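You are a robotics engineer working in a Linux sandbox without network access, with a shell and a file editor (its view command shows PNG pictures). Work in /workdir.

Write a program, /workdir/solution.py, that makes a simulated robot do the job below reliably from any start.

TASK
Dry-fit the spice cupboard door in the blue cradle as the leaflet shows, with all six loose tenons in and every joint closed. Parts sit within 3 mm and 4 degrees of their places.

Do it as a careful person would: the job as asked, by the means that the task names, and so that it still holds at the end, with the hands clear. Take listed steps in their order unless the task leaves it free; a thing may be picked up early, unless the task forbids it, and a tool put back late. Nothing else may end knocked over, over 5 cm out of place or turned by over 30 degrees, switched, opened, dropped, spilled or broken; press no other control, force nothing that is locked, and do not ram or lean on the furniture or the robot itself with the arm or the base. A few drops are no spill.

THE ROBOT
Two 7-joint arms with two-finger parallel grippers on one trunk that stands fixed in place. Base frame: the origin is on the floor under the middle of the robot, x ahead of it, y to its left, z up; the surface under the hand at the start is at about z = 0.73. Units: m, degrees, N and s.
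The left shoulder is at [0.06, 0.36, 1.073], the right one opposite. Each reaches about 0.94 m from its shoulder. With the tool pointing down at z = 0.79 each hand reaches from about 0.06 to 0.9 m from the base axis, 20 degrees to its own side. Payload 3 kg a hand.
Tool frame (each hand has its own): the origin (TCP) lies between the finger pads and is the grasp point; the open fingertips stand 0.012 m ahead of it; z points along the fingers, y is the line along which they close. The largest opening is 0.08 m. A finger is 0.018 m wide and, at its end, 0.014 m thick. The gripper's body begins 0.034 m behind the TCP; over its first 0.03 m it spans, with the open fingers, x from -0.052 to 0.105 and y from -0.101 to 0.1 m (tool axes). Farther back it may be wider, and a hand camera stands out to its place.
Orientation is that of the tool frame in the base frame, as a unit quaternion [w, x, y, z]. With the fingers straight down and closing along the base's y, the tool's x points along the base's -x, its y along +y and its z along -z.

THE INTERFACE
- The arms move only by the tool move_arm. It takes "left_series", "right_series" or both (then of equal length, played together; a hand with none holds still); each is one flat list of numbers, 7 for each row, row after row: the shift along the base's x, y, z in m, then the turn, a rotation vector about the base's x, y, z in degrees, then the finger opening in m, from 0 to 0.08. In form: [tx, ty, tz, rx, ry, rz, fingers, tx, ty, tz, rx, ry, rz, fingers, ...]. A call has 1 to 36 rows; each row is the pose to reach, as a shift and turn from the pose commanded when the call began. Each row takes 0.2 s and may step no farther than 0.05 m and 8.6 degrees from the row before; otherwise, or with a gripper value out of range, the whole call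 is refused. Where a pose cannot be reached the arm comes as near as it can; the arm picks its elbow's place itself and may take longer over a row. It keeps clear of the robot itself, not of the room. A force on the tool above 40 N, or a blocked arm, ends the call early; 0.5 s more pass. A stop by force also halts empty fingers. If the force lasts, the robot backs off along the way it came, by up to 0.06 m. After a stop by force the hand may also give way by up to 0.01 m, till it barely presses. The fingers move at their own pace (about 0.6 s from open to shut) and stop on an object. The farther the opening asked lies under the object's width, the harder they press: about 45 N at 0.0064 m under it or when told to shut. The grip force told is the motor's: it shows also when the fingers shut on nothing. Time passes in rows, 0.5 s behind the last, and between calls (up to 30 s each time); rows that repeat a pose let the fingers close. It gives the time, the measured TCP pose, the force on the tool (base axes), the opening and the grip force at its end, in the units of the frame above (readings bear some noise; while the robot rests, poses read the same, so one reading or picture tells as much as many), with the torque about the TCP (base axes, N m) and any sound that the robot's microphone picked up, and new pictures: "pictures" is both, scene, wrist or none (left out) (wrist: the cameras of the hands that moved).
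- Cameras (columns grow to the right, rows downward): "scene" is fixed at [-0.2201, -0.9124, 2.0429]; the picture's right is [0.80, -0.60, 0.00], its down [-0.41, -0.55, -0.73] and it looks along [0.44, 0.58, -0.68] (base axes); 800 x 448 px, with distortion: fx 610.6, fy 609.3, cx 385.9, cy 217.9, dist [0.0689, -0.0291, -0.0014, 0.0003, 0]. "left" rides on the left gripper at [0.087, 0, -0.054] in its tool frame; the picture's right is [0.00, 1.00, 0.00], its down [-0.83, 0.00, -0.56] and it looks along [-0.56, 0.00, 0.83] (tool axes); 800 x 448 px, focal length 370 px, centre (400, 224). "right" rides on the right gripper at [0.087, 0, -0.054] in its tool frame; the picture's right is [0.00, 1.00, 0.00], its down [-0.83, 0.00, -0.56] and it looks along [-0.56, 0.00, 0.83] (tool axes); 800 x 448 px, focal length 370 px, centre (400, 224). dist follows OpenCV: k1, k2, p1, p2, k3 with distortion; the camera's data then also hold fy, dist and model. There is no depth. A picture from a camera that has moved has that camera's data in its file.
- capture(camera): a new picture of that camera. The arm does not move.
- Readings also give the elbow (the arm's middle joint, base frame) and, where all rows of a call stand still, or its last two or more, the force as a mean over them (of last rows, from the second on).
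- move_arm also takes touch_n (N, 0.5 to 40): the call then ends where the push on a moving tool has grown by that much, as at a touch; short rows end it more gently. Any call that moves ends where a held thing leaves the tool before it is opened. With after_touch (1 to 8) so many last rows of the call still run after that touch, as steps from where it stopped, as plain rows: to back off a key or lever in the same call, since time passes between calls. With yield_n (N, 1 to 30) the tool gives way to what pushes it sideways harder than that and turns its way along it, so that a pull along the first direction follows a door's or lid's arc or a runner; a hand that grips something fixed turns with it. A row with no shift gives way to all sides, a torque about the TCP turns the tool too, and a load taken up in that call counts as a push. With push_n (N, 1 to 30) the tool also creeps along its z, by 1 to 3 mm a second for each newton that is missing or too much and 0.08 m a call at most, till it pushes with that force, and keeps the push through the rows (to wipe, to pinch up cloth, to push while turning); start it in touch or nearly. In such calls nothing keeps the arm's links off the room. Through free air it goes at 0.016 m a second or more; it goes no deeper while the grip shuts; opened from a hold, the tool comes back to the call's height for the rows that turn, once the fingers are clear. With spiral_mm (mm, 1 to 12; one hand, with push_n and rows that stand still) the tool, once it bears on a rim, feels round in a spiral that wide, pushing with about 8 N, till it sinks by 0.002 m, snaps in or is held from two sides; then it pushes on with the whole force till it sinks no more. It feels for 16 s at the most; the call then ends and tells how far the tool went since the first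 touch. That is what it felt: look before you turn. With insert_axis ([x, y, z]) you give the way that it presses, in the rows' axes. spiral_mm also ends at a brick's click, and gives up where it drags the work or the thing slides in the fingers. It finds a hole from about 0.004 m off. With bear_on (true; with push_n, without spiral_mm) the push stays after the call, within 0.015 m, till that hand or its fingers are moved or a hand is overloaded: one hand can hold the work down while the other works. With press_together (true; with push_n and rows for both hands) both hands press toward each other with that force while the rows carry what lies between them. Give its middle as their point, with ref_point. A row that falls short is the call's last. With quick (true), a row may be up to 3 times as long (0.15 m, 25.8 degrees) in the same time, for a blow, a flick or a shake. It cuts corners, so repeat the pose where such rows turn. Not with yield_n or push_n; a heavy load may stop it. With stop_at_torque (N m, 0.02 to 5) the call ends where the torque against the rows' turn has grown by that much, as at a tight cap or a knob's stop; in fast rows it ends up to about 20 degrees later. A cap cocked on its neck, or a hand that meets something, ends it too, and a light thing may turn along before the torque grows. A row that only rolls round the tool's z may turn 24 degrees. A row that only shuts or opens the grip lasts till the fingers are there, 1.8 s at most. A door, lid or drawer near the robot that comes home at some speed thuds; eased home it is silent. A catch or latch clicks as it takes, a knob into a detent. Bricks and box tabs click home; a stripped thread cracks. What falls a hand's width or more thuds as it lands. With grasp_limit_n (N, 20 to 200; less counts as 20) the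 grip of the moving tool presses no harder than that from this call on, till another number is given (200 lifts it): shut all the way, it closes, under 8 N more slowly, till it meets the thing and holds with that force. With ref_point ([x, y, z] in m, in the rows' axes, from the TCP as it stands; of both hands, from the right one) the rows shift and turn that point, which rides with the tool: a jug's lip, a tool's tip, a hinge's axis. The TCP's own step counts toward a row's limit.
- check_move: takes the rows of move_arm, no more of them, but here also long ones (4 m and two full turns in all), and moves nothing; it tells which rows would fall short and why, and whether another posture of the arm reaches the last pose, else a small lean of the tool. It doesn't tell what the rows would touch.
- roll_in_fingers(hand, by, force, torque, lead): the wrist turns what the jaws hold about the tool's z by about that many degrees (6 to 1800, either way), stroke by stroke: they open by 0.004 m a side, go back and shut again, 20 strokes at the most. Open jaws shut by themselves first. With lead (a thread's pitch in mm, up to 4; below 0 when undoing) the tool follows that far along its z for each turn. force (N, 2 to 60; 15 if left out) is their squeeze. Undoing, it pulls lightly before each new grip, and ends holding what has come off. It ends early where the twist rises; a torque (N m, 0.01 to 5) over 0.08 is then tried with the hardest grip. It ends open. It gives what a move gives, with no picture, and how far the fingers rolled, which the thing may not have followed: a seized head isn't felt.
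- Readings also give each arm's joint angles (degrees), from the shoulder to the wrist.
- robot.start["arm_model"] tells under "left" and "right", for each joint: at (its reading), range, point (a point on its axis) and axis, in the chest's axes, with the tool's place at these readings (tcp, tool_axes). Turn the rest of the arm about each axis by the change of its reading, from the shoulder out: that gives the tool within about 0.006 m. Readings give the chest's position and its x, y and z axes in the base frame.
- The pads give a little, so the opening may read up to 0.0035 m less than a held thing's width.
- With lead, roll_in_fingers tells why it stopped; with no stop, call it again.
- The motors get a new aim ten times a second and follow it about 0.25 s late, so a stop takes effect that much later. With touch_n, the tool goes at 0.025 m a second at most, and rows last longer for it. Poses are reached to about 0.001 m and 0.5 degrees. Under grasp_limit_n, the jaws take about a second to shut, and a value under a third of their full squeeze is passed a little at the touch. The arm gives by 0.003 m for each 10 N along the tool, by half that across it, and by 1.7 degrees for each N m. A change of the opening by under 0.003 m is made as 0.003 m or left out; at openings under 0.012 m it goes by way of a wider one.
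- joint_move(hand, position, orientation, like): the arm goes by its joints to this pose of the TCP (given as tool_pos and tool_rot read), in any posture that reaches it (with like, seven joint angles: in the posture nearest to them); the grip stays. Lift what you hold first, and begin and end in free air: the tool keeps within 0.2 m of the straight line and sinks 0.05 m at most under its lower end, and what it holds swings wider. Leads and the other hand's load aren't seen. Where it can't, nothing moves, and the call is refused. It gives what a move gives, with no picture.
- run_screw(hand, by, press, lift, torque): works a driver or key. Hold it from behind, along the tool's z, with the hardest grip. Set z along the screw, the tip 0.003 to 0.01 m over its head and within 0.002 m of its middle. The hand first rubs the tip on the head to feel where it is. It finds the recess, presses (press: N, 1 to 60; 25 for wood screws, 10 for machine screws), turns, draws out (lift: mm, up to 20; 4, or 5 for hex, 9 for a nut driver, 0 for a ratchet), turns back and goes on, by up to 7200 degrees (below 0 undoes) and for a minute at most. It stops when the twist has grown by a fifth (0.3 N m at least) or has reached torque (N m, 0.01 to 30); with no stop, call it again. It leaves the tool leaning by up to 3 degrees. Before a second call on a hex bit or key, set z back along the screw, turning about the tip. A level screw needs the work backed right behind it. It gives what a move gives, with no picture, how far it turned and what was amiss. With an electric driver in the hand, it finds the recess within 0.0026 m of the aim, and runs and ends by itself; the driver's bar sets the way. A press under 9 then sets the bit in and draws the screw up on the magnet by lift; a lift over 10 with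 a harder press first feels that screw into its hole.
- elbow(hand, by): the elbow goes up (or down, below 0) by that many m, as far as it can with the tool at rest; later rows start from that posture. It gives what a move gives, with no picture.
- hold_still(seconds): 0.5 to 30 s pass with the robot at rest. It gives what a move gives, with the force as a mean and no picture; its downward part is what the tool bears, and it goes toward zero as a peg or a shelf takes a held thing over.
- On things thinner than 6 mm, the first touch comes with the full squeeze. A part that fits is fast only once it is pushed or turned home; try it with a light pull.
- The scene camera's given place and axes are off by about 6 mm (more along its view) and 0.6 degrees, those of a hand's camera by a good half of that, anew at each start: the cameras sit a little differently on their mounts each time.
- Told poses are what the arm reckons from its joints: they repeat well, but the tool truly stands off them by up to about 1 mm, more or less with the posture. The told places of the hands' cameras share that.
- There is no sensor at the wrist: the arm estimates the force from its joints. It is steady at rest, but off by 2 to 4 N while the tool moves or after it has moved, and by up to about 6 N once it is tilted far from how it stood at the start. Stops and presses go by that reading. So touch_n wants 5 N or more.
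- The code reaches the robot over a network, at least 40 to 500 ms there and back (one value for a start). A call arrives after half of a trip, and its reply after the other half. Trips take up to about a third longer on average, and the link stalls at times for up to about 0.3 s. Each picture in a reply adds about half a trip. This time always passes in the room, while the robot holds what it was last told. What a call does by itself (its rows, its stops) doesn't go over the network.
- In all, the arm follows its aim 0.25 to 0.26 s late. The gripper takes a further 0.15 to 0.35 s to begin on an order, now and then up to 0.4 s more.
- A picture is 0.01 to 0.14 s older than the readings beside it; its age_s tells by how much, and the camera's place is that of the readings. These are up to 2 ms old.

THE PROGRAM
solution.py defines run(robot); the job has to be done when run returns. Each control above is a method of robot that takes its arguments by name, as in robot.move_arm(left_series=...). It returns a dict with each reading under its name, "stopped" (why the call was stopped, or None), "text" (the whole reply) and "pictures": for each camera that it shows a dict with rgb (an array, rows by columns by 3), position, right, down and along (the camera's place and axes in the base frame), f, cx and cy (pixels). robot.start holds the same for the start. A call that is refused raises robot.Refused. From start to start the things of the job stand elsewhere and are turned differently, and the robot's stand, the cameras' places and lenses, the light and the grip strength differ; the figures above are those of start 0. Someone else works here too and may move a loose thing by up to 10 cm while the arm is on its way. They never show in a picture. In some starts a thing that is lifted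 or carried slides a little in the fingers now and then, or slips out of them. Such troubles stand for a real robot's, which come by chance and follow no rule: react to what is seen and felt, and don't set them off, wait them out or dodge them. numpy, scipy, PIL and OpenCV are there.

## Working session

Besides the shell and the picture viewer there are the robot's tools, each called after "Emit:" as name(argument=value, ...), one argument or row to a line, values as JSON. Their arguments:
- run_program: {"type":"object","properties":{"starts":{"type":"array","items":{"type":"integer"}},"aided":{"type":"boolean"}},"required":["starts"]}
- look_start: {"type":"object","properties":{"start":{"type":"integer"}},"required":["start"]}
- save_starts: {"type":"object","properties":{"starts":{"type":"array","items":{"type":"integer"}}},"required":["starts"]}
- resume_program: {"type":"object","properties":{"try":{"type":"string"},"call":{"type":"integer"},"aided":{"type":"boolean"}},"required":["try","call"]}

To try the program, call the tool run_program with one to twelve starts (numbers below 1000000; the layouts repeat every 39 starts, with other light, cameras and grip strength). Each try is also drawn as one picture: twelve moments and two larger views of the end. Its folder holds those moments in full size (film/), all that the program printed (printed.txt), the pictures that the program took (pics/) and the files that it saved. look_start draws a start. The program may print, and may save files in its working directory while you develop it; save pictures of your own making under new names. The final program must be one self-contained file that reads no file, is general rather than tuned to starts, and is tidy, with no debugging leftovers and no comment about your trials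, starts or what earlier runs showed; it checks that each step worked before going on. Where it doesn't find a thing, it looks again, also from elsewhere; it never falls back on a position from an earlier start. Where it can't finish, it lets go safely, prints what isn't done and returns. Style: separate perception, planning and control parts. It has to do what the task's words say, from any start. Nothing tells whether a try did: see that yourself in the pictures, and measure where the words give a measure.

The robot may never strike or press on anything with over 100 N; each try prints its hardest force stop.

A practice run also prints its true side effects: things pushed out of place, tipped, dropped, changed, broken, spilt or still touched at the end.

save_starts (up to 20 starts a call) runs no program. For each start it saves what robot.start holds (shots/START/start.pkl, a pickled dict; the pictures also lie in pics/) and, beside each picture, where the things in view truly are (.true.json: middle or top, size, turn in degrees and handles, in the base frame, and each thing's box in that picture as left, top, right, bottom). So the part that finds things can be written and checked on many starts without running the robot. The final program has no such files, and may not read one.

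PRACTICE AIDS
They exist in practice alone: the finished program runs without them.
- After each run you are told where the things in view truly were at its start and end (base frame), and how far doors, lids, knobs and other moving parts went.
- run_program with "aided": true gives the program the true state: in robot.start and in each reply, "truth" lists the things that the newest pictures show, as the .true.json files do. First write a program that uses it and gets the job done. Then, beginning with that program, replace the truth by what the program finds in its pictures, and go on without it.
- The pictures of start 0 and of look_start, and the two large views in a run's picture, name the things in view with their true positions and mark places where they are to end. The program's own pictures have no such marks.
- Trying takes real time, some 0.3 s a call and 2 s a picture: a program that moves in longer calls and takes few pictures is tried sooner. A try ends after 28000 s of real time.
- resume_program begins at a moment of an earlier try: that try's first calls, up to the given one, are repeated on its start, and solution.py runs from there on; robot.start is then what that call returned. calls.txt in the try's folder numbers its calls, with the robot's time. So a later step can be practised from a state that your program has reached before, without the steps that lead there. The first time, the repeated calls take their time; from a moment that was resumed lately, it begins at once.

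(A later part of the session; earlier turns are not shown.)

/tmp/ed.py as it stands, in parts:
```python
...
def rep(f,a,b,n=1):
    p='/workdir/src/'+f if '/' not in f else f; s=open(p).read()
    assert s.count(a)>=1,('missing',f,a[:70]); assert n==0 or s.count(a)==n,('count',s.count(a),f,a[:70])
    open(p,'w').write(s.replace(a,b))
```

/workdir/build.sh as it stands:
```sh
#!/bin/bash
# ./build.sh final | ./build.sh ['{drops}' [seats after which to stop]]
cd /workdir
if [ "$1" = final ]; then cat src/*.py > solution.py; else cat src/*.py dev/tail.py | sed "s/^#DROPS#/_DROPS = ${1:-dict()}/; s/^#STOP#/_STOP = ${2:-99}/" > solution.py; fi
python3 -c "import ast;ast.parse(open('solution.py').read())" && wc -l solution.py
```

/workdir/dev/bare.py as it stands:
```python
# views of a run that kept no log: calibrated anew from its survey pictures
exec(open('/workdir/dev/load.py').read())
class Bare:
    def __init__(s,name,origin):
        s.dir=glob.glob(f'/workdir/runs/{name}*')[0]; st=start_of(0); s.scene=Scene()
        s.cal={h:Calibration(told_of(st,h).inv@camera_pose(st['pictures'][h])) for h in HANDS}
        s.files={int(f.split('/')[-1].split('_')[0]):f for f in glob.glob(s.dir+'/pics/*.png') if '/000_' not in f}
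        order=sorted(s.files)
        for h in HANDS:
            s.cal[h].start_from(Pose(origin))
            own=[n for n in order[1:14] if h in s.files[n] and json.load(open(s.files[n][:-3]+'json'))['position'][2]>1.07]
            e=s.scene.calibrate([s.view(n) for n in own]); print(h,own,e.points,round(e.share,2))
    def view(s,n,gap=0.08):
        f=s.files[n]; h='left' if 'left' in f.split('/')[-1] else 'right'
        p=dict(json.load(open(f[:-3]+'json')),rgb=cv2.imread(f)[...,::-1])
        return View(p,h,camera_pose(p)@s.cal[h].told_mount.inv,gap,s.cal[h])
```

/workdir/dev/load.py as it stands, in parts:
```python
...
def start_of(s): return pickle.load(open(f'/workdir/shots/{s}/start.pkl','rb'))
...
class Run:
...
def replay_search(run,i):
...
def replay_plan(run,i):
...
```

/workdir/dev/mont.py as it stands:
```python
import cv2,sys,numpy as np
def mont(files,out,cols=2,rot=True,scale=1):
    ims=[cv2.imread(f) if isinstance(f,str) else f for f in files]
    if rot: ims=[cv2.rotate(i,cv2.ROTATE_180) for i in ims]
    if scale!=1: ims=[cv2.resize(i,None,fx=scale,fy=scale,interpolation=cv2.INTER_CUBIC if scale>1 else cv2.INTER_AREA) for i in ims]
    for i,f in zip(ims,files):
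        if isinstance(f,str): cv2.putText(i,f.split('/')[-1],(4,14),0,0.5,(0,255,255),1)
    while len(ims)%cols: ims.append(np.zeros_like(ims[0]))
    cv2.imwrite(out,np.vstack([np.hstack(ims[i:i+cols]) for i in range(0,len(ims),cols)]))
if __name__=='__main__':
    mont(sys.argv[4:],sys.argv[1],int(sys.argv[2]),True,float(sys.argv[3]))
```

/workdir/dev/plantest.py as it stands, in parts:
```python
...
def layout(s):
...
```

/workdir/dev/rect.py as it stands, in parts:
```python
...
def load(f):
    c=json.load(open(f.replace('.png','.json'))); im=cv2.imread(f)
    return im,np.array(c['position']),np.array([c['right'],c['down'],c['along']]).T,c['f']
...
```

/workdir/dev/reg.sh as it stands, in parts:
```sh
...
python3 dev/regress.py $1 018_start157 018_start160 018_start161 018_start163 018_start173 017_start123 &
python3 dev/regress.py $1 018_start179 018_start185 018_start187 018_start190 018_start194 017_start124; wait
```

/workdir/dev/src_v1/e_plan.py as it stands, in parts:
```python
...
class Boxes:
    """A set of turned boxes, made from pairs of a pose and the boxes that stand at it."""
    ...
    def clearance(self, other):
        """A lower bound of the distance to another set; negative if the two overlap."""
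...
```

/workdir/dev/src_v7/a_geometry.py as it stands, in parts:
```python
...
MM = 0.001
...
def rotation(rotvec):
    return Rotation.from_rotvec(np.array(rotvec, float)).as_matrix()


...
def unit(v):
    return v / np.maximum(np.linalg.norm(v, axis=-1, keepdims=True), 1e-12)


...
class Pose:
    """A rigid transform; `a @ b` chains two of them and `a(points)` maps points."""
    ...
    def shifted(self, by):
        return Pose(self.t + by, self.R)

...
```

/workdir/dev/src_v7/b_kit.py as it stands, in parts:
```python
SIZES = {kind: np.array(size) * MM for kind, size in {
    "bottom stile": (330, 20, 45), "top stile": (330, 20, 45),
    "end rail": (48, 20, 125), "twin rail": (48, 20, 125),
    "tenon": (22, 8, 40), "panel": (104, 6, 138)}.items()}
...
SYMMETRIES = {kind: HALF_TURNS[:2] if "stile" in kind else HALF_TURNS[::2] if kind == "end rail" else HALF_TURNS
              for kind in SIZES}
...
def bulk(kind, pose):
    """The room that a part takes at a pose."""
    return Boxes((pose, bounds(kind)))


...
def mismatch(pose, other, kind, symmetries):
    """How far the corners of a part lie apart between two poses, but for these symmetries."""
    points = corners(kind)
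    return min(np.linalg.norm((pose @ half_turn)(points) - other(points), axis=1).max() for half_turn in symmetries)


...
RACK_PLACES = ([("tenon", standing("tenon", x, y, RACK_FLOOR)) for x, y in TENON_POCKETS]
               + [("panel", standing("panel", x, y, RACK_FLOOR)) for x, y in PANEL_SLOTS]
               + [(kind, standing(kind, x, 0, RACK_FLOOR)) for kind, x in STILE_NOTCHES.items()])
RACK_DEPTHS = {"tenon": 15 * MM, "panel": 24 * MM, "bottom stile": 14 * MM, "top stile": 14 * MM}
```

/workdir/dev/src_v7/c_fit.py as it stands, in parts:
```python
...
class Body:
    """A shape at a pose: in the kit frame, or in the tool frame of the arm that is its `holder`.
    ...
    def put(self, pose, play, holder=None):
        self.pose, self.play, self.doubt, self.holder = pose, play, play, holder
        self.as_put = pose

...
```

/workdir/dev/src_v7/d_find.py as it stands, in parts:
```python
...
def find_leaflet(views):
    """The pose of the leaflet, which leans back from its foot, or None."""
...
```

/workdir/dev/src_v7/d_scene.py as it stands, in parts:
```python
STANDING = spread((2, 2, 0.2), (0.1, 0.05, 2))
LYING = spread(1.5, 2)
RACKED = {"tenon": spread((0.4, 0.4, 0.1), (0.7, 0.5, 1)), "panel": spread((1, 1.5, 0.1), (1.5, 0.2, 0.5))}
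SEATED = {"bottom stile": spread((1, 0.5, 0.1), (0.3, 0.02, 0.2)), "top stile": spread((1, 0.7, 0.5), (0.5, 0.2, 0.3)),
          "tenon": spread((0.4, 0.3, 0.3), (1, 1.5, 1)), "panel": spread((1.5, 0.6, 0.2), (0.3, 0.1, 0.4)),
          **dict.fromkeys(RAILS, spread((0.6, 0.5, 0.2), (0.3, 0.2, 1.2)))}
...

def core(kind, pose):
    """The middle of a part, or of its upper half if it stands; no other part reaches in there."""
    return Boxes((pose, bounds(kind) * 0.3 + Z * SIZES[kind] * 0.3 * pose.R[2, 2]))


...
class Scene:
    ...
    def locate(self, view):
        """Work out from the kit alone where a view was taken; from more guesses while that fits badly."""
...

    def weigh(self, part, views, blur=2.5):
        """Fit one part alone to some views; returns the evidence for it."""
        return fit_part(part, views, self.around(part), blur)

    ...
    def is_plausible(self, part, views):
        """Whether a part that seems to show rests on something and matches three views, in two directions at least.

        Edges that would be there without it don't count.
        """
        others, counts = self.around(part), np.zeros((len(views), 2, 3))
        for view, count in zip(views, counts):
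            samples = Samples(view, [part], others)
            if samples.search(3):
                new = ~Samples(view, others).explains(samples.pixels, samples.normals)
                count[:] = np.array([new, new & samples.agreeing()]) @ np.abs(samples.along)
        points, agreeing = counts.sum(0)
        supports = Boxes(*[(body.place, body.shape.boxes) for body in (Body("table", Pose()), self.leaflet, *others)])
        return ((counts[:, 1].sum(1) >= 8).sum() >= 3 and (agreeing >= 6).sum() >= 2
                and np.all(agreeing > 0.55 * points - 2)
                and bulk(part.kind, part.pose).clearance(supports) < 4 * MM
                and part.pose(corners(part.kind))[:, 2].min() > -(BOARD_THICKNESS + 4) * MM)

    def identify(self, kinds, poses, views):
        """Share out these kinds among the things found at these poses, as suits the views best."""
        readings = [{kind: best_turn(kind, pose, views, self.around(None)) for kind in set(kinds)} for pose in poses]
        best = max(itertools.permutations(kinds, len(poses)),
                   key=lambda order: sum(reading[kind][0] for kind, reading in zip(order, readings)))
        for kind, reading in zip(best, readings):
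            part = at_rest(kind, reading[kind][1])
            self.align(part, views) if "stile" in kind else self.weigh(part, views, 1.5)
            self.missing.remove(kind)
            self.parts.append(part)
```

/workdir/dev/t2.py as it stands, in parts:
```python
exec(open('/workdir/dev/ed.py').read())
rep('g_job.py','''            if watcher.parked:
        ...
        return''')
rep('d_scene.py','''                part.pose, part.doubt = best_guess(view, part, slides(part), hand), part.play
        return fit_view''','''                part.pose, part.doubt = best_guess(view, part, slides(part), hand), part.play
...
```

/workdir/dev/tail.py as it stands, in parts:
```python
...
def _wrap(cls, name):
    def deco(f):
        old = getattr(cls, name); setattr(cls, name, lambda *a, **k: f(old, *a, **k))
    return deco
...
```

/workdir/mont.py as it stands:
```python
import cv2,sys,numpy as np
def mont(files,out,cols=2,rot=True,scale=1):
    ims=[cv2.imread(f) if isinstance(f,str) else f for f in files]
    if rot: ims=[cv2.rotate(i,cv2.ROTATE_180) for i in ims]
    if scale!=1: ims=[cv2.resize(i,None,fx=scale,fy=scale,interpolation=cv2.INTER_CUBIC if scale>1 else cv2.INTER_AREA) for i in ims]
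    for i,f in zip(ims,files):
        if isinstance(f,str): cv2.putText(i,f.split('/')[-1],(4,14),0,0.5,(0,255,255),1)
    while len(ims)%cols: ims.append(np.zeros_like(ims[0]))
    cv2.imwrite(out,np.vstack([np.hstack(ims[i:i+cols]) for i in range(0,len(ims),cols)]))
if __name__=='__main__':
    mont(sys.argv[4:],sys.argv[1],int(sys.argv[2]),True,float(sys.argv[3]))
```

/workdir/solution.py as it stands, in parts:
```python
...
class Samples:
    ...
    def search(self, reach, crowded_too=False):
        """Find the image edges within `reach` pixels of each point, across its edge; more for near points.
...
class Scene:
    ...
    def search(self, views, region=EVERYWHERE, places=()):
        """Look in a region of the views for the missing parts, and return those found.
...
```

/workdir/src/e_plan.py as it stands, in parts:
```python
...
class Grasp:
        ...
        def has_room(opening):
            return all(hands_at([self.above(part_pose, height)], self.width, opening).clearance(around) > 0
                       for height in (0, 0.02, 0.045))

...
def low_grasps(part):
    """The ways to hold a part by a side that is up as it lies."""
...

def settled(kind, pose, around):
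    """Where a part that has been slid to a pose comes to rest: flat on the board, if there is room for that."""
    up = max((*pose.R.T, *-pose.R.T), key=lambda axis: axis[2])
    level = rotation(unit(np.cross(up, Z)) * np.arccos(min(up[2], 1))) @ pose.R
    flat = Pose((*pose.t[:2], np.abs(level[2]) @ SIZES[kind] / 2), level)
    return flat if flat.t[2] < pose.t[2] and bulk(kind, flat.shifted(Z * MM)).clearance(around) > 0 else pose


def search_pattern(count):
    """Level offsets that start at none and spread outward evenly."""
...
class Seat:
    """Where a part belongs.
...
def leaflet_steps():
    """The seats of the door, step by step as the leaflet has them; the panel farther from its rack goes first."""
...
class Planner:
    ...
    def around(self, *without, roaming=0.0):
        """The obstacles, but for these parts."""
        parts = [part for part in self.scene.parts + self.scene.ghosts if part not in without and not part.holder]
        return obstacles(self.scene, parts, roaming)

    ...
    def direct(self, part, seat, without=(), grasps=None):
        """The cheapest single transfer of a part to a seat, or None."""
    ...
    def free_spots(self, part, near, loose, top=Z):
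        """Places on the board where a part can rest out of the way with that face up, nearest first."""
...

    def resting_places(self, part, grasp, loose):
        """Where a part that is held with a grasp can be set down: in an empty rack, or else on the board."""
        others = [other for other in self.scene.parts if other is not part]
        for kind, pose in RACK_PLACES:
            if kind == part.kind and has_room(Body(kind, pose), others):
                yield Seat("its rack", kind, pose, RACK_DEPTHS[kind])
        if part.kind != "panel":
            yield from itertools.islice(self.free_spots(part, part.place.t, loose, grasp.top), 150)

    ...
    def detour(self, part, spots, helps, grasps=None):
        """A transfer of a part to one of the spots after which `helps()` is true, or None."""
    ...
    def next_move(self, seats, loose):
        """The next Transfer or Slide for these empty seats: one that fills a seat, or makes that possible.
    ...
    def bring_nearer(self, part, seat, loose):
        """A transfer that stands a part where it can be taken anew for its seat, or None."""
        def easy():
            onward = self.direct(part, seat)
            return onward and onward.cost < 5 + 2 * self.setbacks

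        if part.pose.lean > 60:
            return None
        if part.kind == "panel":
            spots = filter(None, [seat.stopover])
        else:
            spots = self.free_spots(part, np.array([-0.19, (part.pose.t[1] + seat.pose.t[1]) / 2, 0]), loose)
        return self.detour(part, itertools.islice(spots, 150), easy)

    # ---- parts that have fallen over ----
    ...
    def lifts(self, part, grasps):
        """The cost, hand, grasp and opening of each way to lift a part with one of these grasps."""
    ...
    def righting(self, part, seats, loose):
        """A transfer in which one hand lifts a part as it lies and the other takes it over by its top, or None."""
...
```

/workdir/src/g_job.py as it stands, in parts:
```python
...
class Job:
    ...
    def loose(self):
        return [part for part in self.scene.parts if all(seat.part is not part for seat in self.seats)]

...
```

```bash
cd /workdir; export OMP_NUM_THREADS=1 OPENBLAS_NUM_THREADS=1; cat > /tmp/e.py <<'EOF'
exec(open('/workdir/dev/ed.py').read())
rep('e_plan.py','''    def resting_places(self, part, grasp, loose):
        """Where a part that is held with a grasp can be set down: in an empty rack, or else on the board."""
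        others = [other for other in self.scene.parts if other is not part]
        for kind, pose in RACK_PLACES:
            if kind == part.kind and has_room(Body(kind, pose), others):
                yield Seat("its rack", kind, pose, RACK_DEPTHS[kind])
        if part.kind != "panel":
''','''    def racks_for(self, part):
        """The empty places in the racks that take a part."""
        others = [other for other in self.scene.parts if other is not part]
        return [Seat("its rack", kind, pose, RACK_DEPTHS[kind]) for kind, pose in RACK_PLACES
                if kind == part.kind and has_room(Body(kind, pose), others)]

    def resting_places(self, part, grasp, loose):
        """Where a part that is held with a grasp can be set down: in an empty rack, or else on the board."""
        yield from self.racks_for(part)
        if part.kind != "panel":
''')
rep('e_plan.py','''        if part.kind == "panel":
            spots = filter(None, [seat.stopover])
        else:
            spots = self.free_spots(part, np.array([-0.19, (part.pose.t[1] + seat.pose.t[1]) / 2, 0]), loose)
        return self.detour(part, itertools.islice(spots, 150), easy)
''','''        if part.kind == "panel":
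            return self.detour(part, filter(None, [seat.stopover]), easy)
        spots = self.free_spots(part, np.array([-0.19, (part.pose.t[1] + seat.pose.t[1]) / 2, 0]), loose)
        return self.detour(part, itertools.chain(itertools.islice(spots, 150), self.racks_for(part)), easy)
''')
EOF
python3 /tmp/e.py; cat > /tmp/t.py <<'EOF'
exec(open('/workdir/dev/foottest.py').read())
for s in range(39):
    org,sc,pl=layout(s); loose=list(sc.parts); steps=leaflet_steps()
    for seat in [q for step in steps[:6] for q in step]:
        p=[p for p in loose if p.kind==seat.kind][0]; loose.remove(p); seat.part=p; p.put(seat.pose,SEATED[p.kind])
    st=loose[0]; ends=(spot for spot in pl.free_spots(st,np.array([-0.07,0.38,0]),loose) if pl.direct(st,spot)); e=next(ends); st.put(e.pose,STANDING); out=[(e.pose.t[:2]*1000).round()]
    for _ in range(3):
        t=pl.next_move(steps[6],loose); out.append(t and (t.hand,t.seat.name))
        if not t or t.seat in steps[6]: break
        st.put(t.seat.pose,STANDING)
    if len(out)>2 or not out[-1] or abs(out[0][1]-390)>1: print(s,out)
EOF
timeout 570 python3 /tmp/t.py; python3 dev/plantest.py > /tmp/plans_new.txt; grep -c . /tmp/plans_new.txt; grep -E "FAIL|LOOP" /tmp/plans_new.txt
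```

```text
5 [array([-80., 390.]), ('left', 'its rack'), ('right', 'top stile')]
34 [array([-80., 390.]), ('left', 'its rack'), ('right', 'top stile')]
39
```

```bash
cd /workdir; export OMP_NUM_THREADS=1 OPENBLAS_NUM_THREADS=1; cat > dev/resbare.py <<'EOF'
# resbare.py RUN START "x,y" NFILLED "racked kinds" : state of a log-less run, with the rest missing and searched for
import base64,zlib
exec(open('/workdir/dev/bare.py').read())
name,start,xy,filled,racked=sys.argv[1:6]
o=np.array([*eval(xy),0.739]); b=Bare(name,o)
seats=[s for st in leaflet_steps() for s in st]; parts=[(s.kind,(s.pose.t,s.pose.R),SEATED[s.kind],False) for s in seats[:int(filled)]]
parts+=[(k,(p.t,p.R),RACKED.get(k,STANDING),True) for k,p in RACK_PLACES if k in racked.split(',')]
sc=b.scene; V=[b.view(n) for n in sorted(b.files)[1:12]]
for v in V: sc.locate(v)
sc.leaflet.pose=find_leaflet(V) or sc.leaflet.pose
st=start_of(int(start))
state={'plan':{'parts':parts,'kits':{h:(c.kit.t,c.kit.R) for h,c in b.cal.items()},'leaflet':(sc.leaflet.pose.t,sc.leaflet.pose.R)},'mounts':{h:(c.mount.t,c.mount.R) for h,c in b.cal.items()},
       'start':{k:v for k,v in st.items() if k not in('truth','text')},'origin':o}
for p in state['start']['pictures'].values(): p.pop('rgb',None)
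src=open('/workdir/dev/mkresume.py').read(); body=src.split("write('''")[1].split("'''%")[0]
open('/workdir/dev/res_tail.txt','w').write(body%base64.b64encode(zlib.compress(pickle.dumps(state))))
EOF
ls shots | wc -l; ls shots | tr '\n' ' ' | tail -c 100
```

```text
40
2 13 14 15 16 17 18 19 2 20 21 22 23 24 25 26 27 28 286 29 3 30 31 32 33 34 35 36 37 38 4 5 6 7 8 9 
```

Emit:
save_starts(
  starts=[330],
)

```text
shots/330: start.pkl, pics/000_scene.true.json, pics/000_right.true.json, pics/000_left.true.json
```

```bash
cd /workdir; export OMP_NUM_THREADS=1 OPENBLAS_NUM_THREADS=1; python3 dev/resbare.py 038_start330 330 "0.735,0.01" 11 "top stile"; ./build.sh; cat dev/res_tail.txt >> solution.py; cat >> solution.py <<'EOF'
def _first(job):
    job.arms["left"].parked = True; job.scene.missing = ["tenon"]; job.scene.last_seen = np.array([-0.03, 0.03, 0]); job.search()
_ONCE = [_first]
@_wrap(Job, "advance")
def _(old, job):
    return _ONCE.pop()(job) if _ONCE else old(job)
EOF
```

```text
left [8, 10, 13, 16, 19, 21] 5641 0.87
right [26, 29, 32, 35, 38, 40] 5708 0.89
2793 solution.py
```

Emit:
resume_program(
  try="038_start330",
  call=433,
  aided=true,
)

```text
start 330: the program ran to its end; ended at 1319 s after 220 calls; force stops 0; side effects: none; picture: runs/040_start330/film.png
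truly, at the start (base frame, m): grooved stile middle [0.545, 0.01, 0.765], turned -90.0 degrees; grooved stile middle [0.615, 0.01, 0.765], turned -90.0 degrees; end rail middle [0.825, 0.177, 0.801], turned 179.0 degrees; twin groove rail middle [0.852, 0.118, 0.801], turned -169.0 degrees; end rail middle [0.691, 0.359, 0.801], turned 17.0 degrees; painted door panel middle [0.722, -0.28, 0.812], turned -90.0 degrees; painted door panel middle [0.782, -0.28, 0.812], turned -90.0 degrees; loose tenon middle [0.555, -0.235, 0.763], turned -90.0 degrees; loose tenon middle [0.555, -0.282, 0.763], turned -90.0 degrees; loose tenon middle [0.555, -0.329, 0.763], turned -90.0 degrees; loose tenon middle [0.61, -0.235, 0.763], turned -90.0 degrees; loose tenon middle [0.61, -0.282, 0.763], turned -90.0 degrees; loose tenon middle [0.61, -0.329, 0.763], turned -90.0 degrees; door kit board middle [0.675, 0.01, 0.75], turned -90.0 degrees; door cradle middle [0.735, 0.01, 0.757], turned -90.0 degrees; cross screwdriver middle [0.93, -0.301, 0.831], turned -90.0 degrees
truly, at the end (base frame, m): grooved stile middle [0.735, 0.009, 0.773], turned -90.0 degrees; grooved stile middle [0.735, 0.009, 0.943], turned -90.0 degrees; end rail middle [0.735, -0.132, 0.858], turned 90.0 degrees; twin groove rail middle [0.735, 0.009, 0.858], turned 90.0 degrees; end rail middle [0.736, 0.15, 0.858], turned -90.0 degrees; painted door panel middle [0.735, 0.08, 0.857], turned -90.0 degrees; painted door panel middle [0.735, -0.062, 0.857], turned -90.0 degrees
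truly, parts that move: way bar (green end pushed in: it drives in; red: o slides from -5 (shut) to 5 (open) mm: 5 at the start, 5 to 5 on the way, 5 at the end; electric cross screwdriver shaft turns from 0 (shut) to 360 (open) degrees: 0 at the start, 0 to 0 on the way, 0 at the end
The door is dry-fitted in the cradle.
```

```bash
cd /workdir; grep -E "===|NOTE|MISHAP|PRESSED|SQUARE|search|!!" runs/040_start330/log.txt | cut -c1-210
```

```text
 14 search 7 views 9s [('tenon', [-32.0, 30.0, 18.0], 91, 91, ' err[ 0.1 -0.4  1.9] yaw+1 tilt90')] missing []
 14 NOTE planning 22s 
 17 === top stile at [-120.     0.    26.5] -> a free spot [-80.  390.   22.5] by left tool [-90.   0.   0.] grasp [0.  0.  8.5] open 42/20/20 cost 0.0  clock 912.4 real 1005
 36 === tenon at [-31.8  29.8  15.4] -> a free spot [-120.  -30.    4.] by right tool [  7.7 -28.5 -16.6] grasp [  0.   14.1 -10. ] open 54/32/22 cost 11.5  clock 955.7 real 1062
 66 search 7 views 8s [('tenon', [-120.0, -31.0, 6.0], -1, 89, ' err[-0.4 -0.6  1.7] yaw-2 tilt90')] missing []
 69 === tenon at [-120.4  -30.6    5.7] -> a free spot [-120.  -30.    4.] by left tool [-0.3 -2.   1.2] grasp [  0.  -10.6   0. ] open 62/40/40 cost 0.2  clock 1041.4 real 1151
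 98 search 7 views 7s [('tenon', [-120.0, -31.0, 5.0], -1, 87, ' err[-0.4 -0.8  1. ] yaw-2 tilt90')] missing []
 98 === tenon at [-120.4  -30.8    5. ] -> the other hand [-150.    -7.7  170. ] by left tool [-91.3  -7.1   2.1] grasp [ -0.  -10.6  10. ] open 44/22/22 cost 1.2  clock 1096.8 real 1213
104 NOTE hand over tenon to upper right tenon at [-150.    -7.7  170. ] axes [ 0.  -0.8 -0.6] [ 0.   0.8 -0.6]
136 PRESSED upper right tenon proud -0.1
142 SQUARE upper right tenon 2 views 58/0.84 ['r159', 'r159']
144 === top stile at [-80.1 389.5  22.6] -> top stile [  0.    0.  204.5] by left tool [ 0.4  0.  -0. ] grasp [0.  0.  8.5] open 42/20/20 cost 0.9  clock 1198.3 real 1339
172 PRESSED top stile proud 1.1
187 PRESSED top stile proud -0.1
200 PRESSED top stile proud -0.4
214 PRESSED top stile proud -0.7
```

View /workdir/runs/040_start330/film.png

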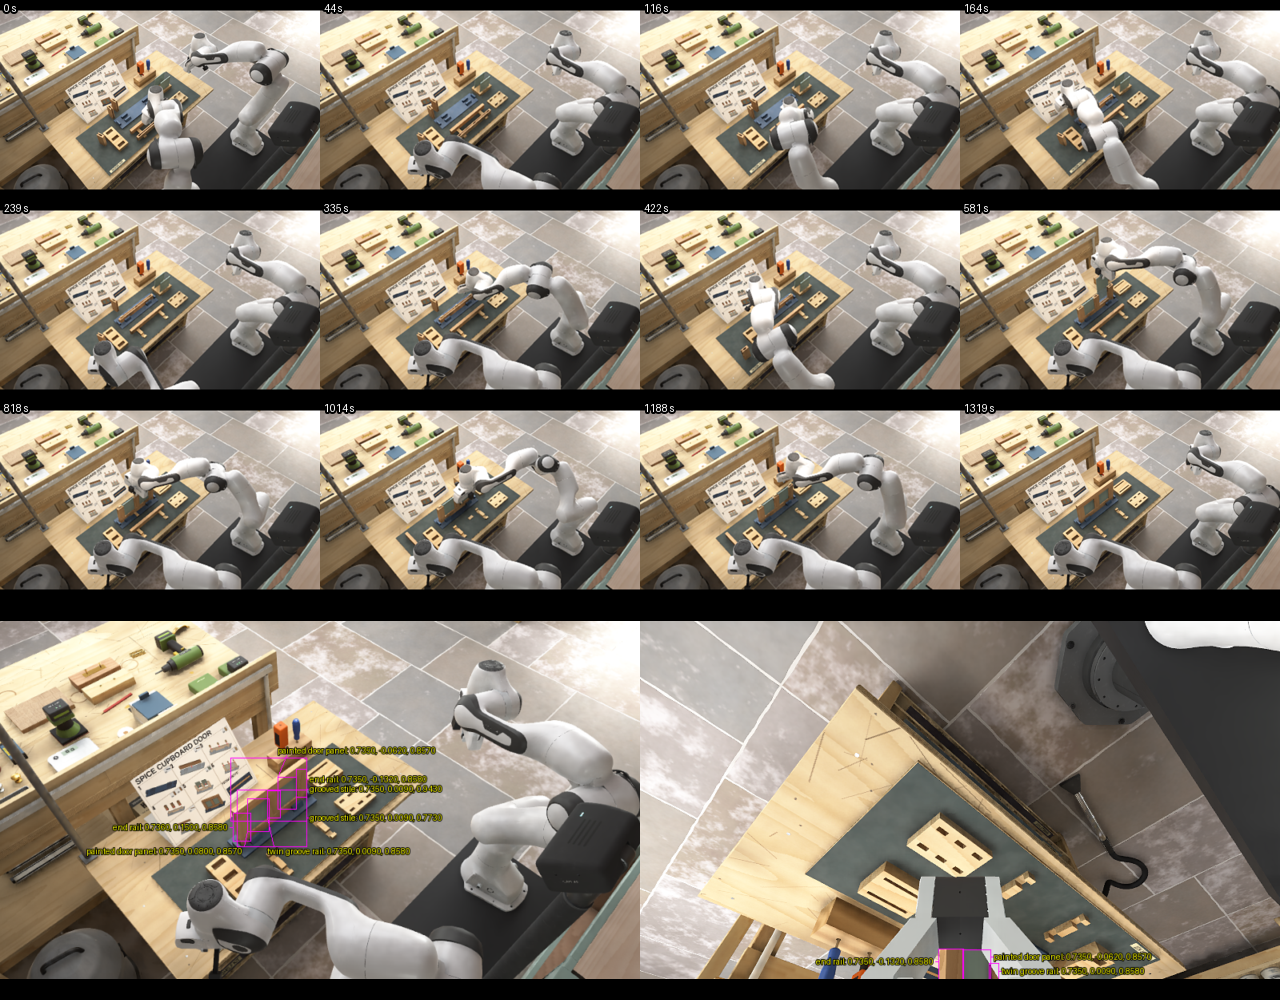

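```bash
cd /workdir; export OMP_NUM_THREADS=1 OPENBLAS_NUM_THREADS=1; cat > /tmp/t.py <<'EOF'
exec(open('/workdir/dev/load.py').read())
class R: pass
r=R(); r.log=pickle.load(open('/workdir/runs/040_start330/log.pkl','rb'))
print([p['call'] for p in r.log['plans']])
for i in (2,3):
    sc,pl,seats,loose=replay_plan(r,i); part=[p for p in loose if p.kind=='tenon'][0]
    L=pl.lifts(part,low_grasps(part)); print(part.pose.t*1000,part.pose.R[2],len(L),[ (round(c,1),h[0],int(g.width*1000)) for c,h,g,o in L[:12]], sum(g.width<0.03 for c,h,g,o in L[:150]))
    t0=time.time(); t=pl.righting(part,seats,loose); print(t and t.cost,time.time()-t0)
EOF
python3 /tmp/t.py
```

```text
[14, 34, 66, 98, 142]
[-120.4   -30.57    5.66] [ 0.21 -0.98  0.02] 106 [(np.float64(0.2), 'l', 40), (np.float64(0.2), 'r', 40), (np.float64(0.2), 'l', 40), (np.float64(0.2), 'r', 40), (np.float64(0.8), 'l', 40), (np.float64(0.8), 'r', 40), (np.float64(0.8), 'l', 40), (np.float64(0.8), 'r', 40), (np.float64(0.8), 'l', 40), (np.float64(0.8), 'r', 40), (np.float64(1.0), 'l', 40), (np.float64(1.0), 'r', 40)] 0
None 0.8421430587768555
[-120.39  -30.77    4.97] [ 0.04 -1.    0.05] 253 [(np.float64(0.8), 'l', 22), (np.float64(0.8), 'r', 22), (np.float64(1.0), 'l', 22), (np.float64(1.0), 'r', 22), (np.float64(1.2), 'l', 22), (np.float64(1.2), 'l', 22), (np.float64(1.2), 'r', 22), (np.float64(1.2), 'r', 22), (np.float64(1.2), 'l', 22), (np.float64(1.2), 'r', 22), (np.float64(1.5), 'l', 22), (np.float64(1.5), 'r', 22)] 104
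1.25 0.5220928192138672
```

```bash
cd /workdir; export OMP_NUM_THREADS=1 OPENBLAS_NUM_THREADS=1; cat > /tmp/e.py <<'EOF'
exec(open('/workdir/dev/ed.py').read())
body='''    up = max((*pose.R.T, *-pose.R.T), key=lambda axis: axis[2])
    level = rotation(unit(np.cross(up, Z)) * np.arccos(min(up[2], 1))) @ pose.R
    flat = Pose((*pose.t[:2], np.abs(level[2]) @ SIZES[kind] / 2), level)
    return flat if flat.t[2] < pose.t[2] and bulk(kind, flat.shifted(Z * MM)).clearance(around) > 0 else pose


'''
rep('e_plan.py','''def settled(kind, pose, around):
    """Where a part that has been slid to a pose comes to rest: flat on the board, if there is room for that."""
'''+body,'')
rep('d_scene.py','''def core(kind, pose):''','''def settled(kind, pose, around):
    """Where a part comes to rest from a pose: flat on the board, if there is room for that."""
'''+body+'''def core(kind, pose):''')
rep('d_scene.py','''        supports = Boxes(*[(body.place, body.shape.boxes) for body in (Body("table", Pose()), self.leaflet, *others)])
''','')
rep('d_scene.py','''bulk(part.kind, part.pose).clearance(supports) < 4 * MM''','''bulk(part.kind, part.pose).clearance(self.supports(part)) < 4 * MM''')
rep('d_scene.py','''    def weigh(self, part, views, blur=2.5):''','''    def supports(self, part):
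        """All that a part could rest on."""
        bodies = [Body("table", Pose()), self.leaflet, *self.around(part)]
        return Boxes(*[(body.place, body.shape.boxes) for body in bodies])

    def weigh(self, part, views, blur=2.5):''')
rep('d_scene.py','''            self.missing.remove(kind)
''','''            flat = settled(kind, part.pose, self.supports(part))
            if part.play is LYING and mismatch(flat, part.pose, kind, SYMMETRIES[kind]) < 5 * MM:
                part.pose = flat
            self.missing.remove(kind)
''')
EOF
python3 /tmp/e.py; grep -n "class Body" -A42 src/c_fit.py; cat dev/regress.py | head -30
```

```text
6:class Body:
7-    """A shape at a pose: in the kit frame, or in the tool frame of the arm that is its `holder`.
8-
9-    `play` tells how far, in its own axes, a touch may shift it, and `doubt` how far it may be off now.
10-    """
11-
12-    def __init__(self, kind, pose, play=None, holder=None):
13-        self.kind, self.shape = kind, SHAPES[kind]
14-        self.put(pose, play, holder)
15-
16-    def put(self, pose, play, holder=None):
17-        self.pose, self.play, self.doubt, self.holder = pose, play, play, holder
18-        self.as_put = pose
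19-
20-    def unsettle(self, share=1.0):
21-        self.doubt = np.maximum(self.doubt, share * self.play)
22-
23-    @property
24-    def place(self):
25-        """The pose in the kit frame, also while it is held."""
26-        return self.holder.tool @ self.pose if self.holder else self.pose
27-
28-    @property
29-    def is_creased(self):
30-        """A raised panel's narrow sides catch the light, so their inner borders may show better than its outline."""
31-        return self.kind == "panel" and self.holder is not None
32-
33-
34-def hand_of(arm):
35-    """An arm's hand as a body, which hides things from the other hand's camera."""
36-    hand = Body("fingertips", Pose(), holder=arm)
37-    hand.shape = hand_shape(arm.gap, arm.gap)
38-    return hand
39-
40-
41-class Calibration:
42-    """What is known of one arm: its camera's true mount, where it sees the kit, and its `errors` at some poses."""
43-
44-    def __init__(self, told_mount):
45-        self.told_mount = told_mount
46-        self.start_from(Pose((0, 0, TABLE_HEIGHT + BOARD_THICKNESS * MM)))
47-
48-    def start_from(self, kit):
# usage: regress.py TAG RUN...   replays every look and keeps the errors against the truth
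exec(open('/workdir/dev/load.py').read())
NAMES={"bottom stile": "grooved stile", "top stile": "grooved stile", "end rail": "end rail", "twin rail": "twin groove rail","tenon": "loose tenon", "panel": "painted door panel"}
tag=sys.argv[1]
for name in sys.argv[2:]:
    R=Run(name); sc=Scene(); t0=time.time(); rows=[]
    s0=R.log['searches'][0]
    for n in s0['calls']: sc.locate(R.view(n))
    for n in sorted(R.looks):
        v,s2,f=R.state(n,'before'); l=R.looks[n]
        for p in s2.parts:
            if p.holder:
                p.holder=type('H',(),{'hand':v.hand,'gap':R.reply(n)[v.hand+'_finger_gap'],'tool':property(lambda s,v=v:v.tool)})() if v.carries(p) else types.SimpleNamespace(hand=p.holder.hand,tool=p.holder.tool,gap=R.reply(n)[p.holder.hand+'_finger_gap'])
        ev=s2.observe(v); e=ev[s2.kit]
        rows.append((name[-3:],n,'arm',v.arm_error.t*1000,e.points,e.share))
        for p in f:
            T=[t for t in R.reply(n).get('truth',[]) if t['name']==NAMES[p.kind]]
            if p in ev and ev[p].points>=12 and T:
                d=min(((p.place.t+R.origin-t['centre'])*1000 for t in T),key=np.linalg.norm)
                if np.linalg.norm(d)<60: rows.append((name[-3:],n,p.kind+(' own' if v.carries(p) else ' watched' if p.holder else ''),d,ev[p].points,ev[p].share))
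    pickle.dump(rows,open(f'/workdir/v/reg_{tag}_{name[-3:]}.pkl','wb'))
```

```bash
cd /workdir; export OMP_NUM_THREADS=1 OPENBLAS_NUM_THREADS=1; python3 - <<'EOF'
exec(open('/workdir/dev/ed.py').read())
rep('d_scene.py','''                part.pose = flat
''','''                part.put(flat, LYING)
''')
EOF
cat > /tmp/t.py <<'EOF'
exec(open('/workdir/dev/load.py').read())
for name in ('028_start245','028_start247','018_start187','016_start120'):
    r=Run(name)
    i=max(i for i,s in enumerate(r.log['searches']) if s['missing']==['tenon'])
    sc,V,region=replay_search(r,i)
    for p in sc.search(V,region): print(name,p.kind,p.pose.t*1000,p.pose.R[2],p.play is LYING)
EOF
python3 /tmp/t.py; awk 'length>120' src/*.py; ./build.sh final; python3 -m pyflakes solution.py 2>/dev/null | head
```

```text
028_start245 tenon [-203.19  -59.97    4.  ] [-0.  1. -0.] True
028_start247 tenon [-198.49 -179.04    4.  ] [ 0. -1.  0.] True
018_start187 tenon [-179.88 -417.77    4.  ] [ 0. -1.  0.] True
016_start120 tenon [ -27.24 -169.29   31.35] [ 0.01 -0.42  0.91] True
2622 solution.py
```

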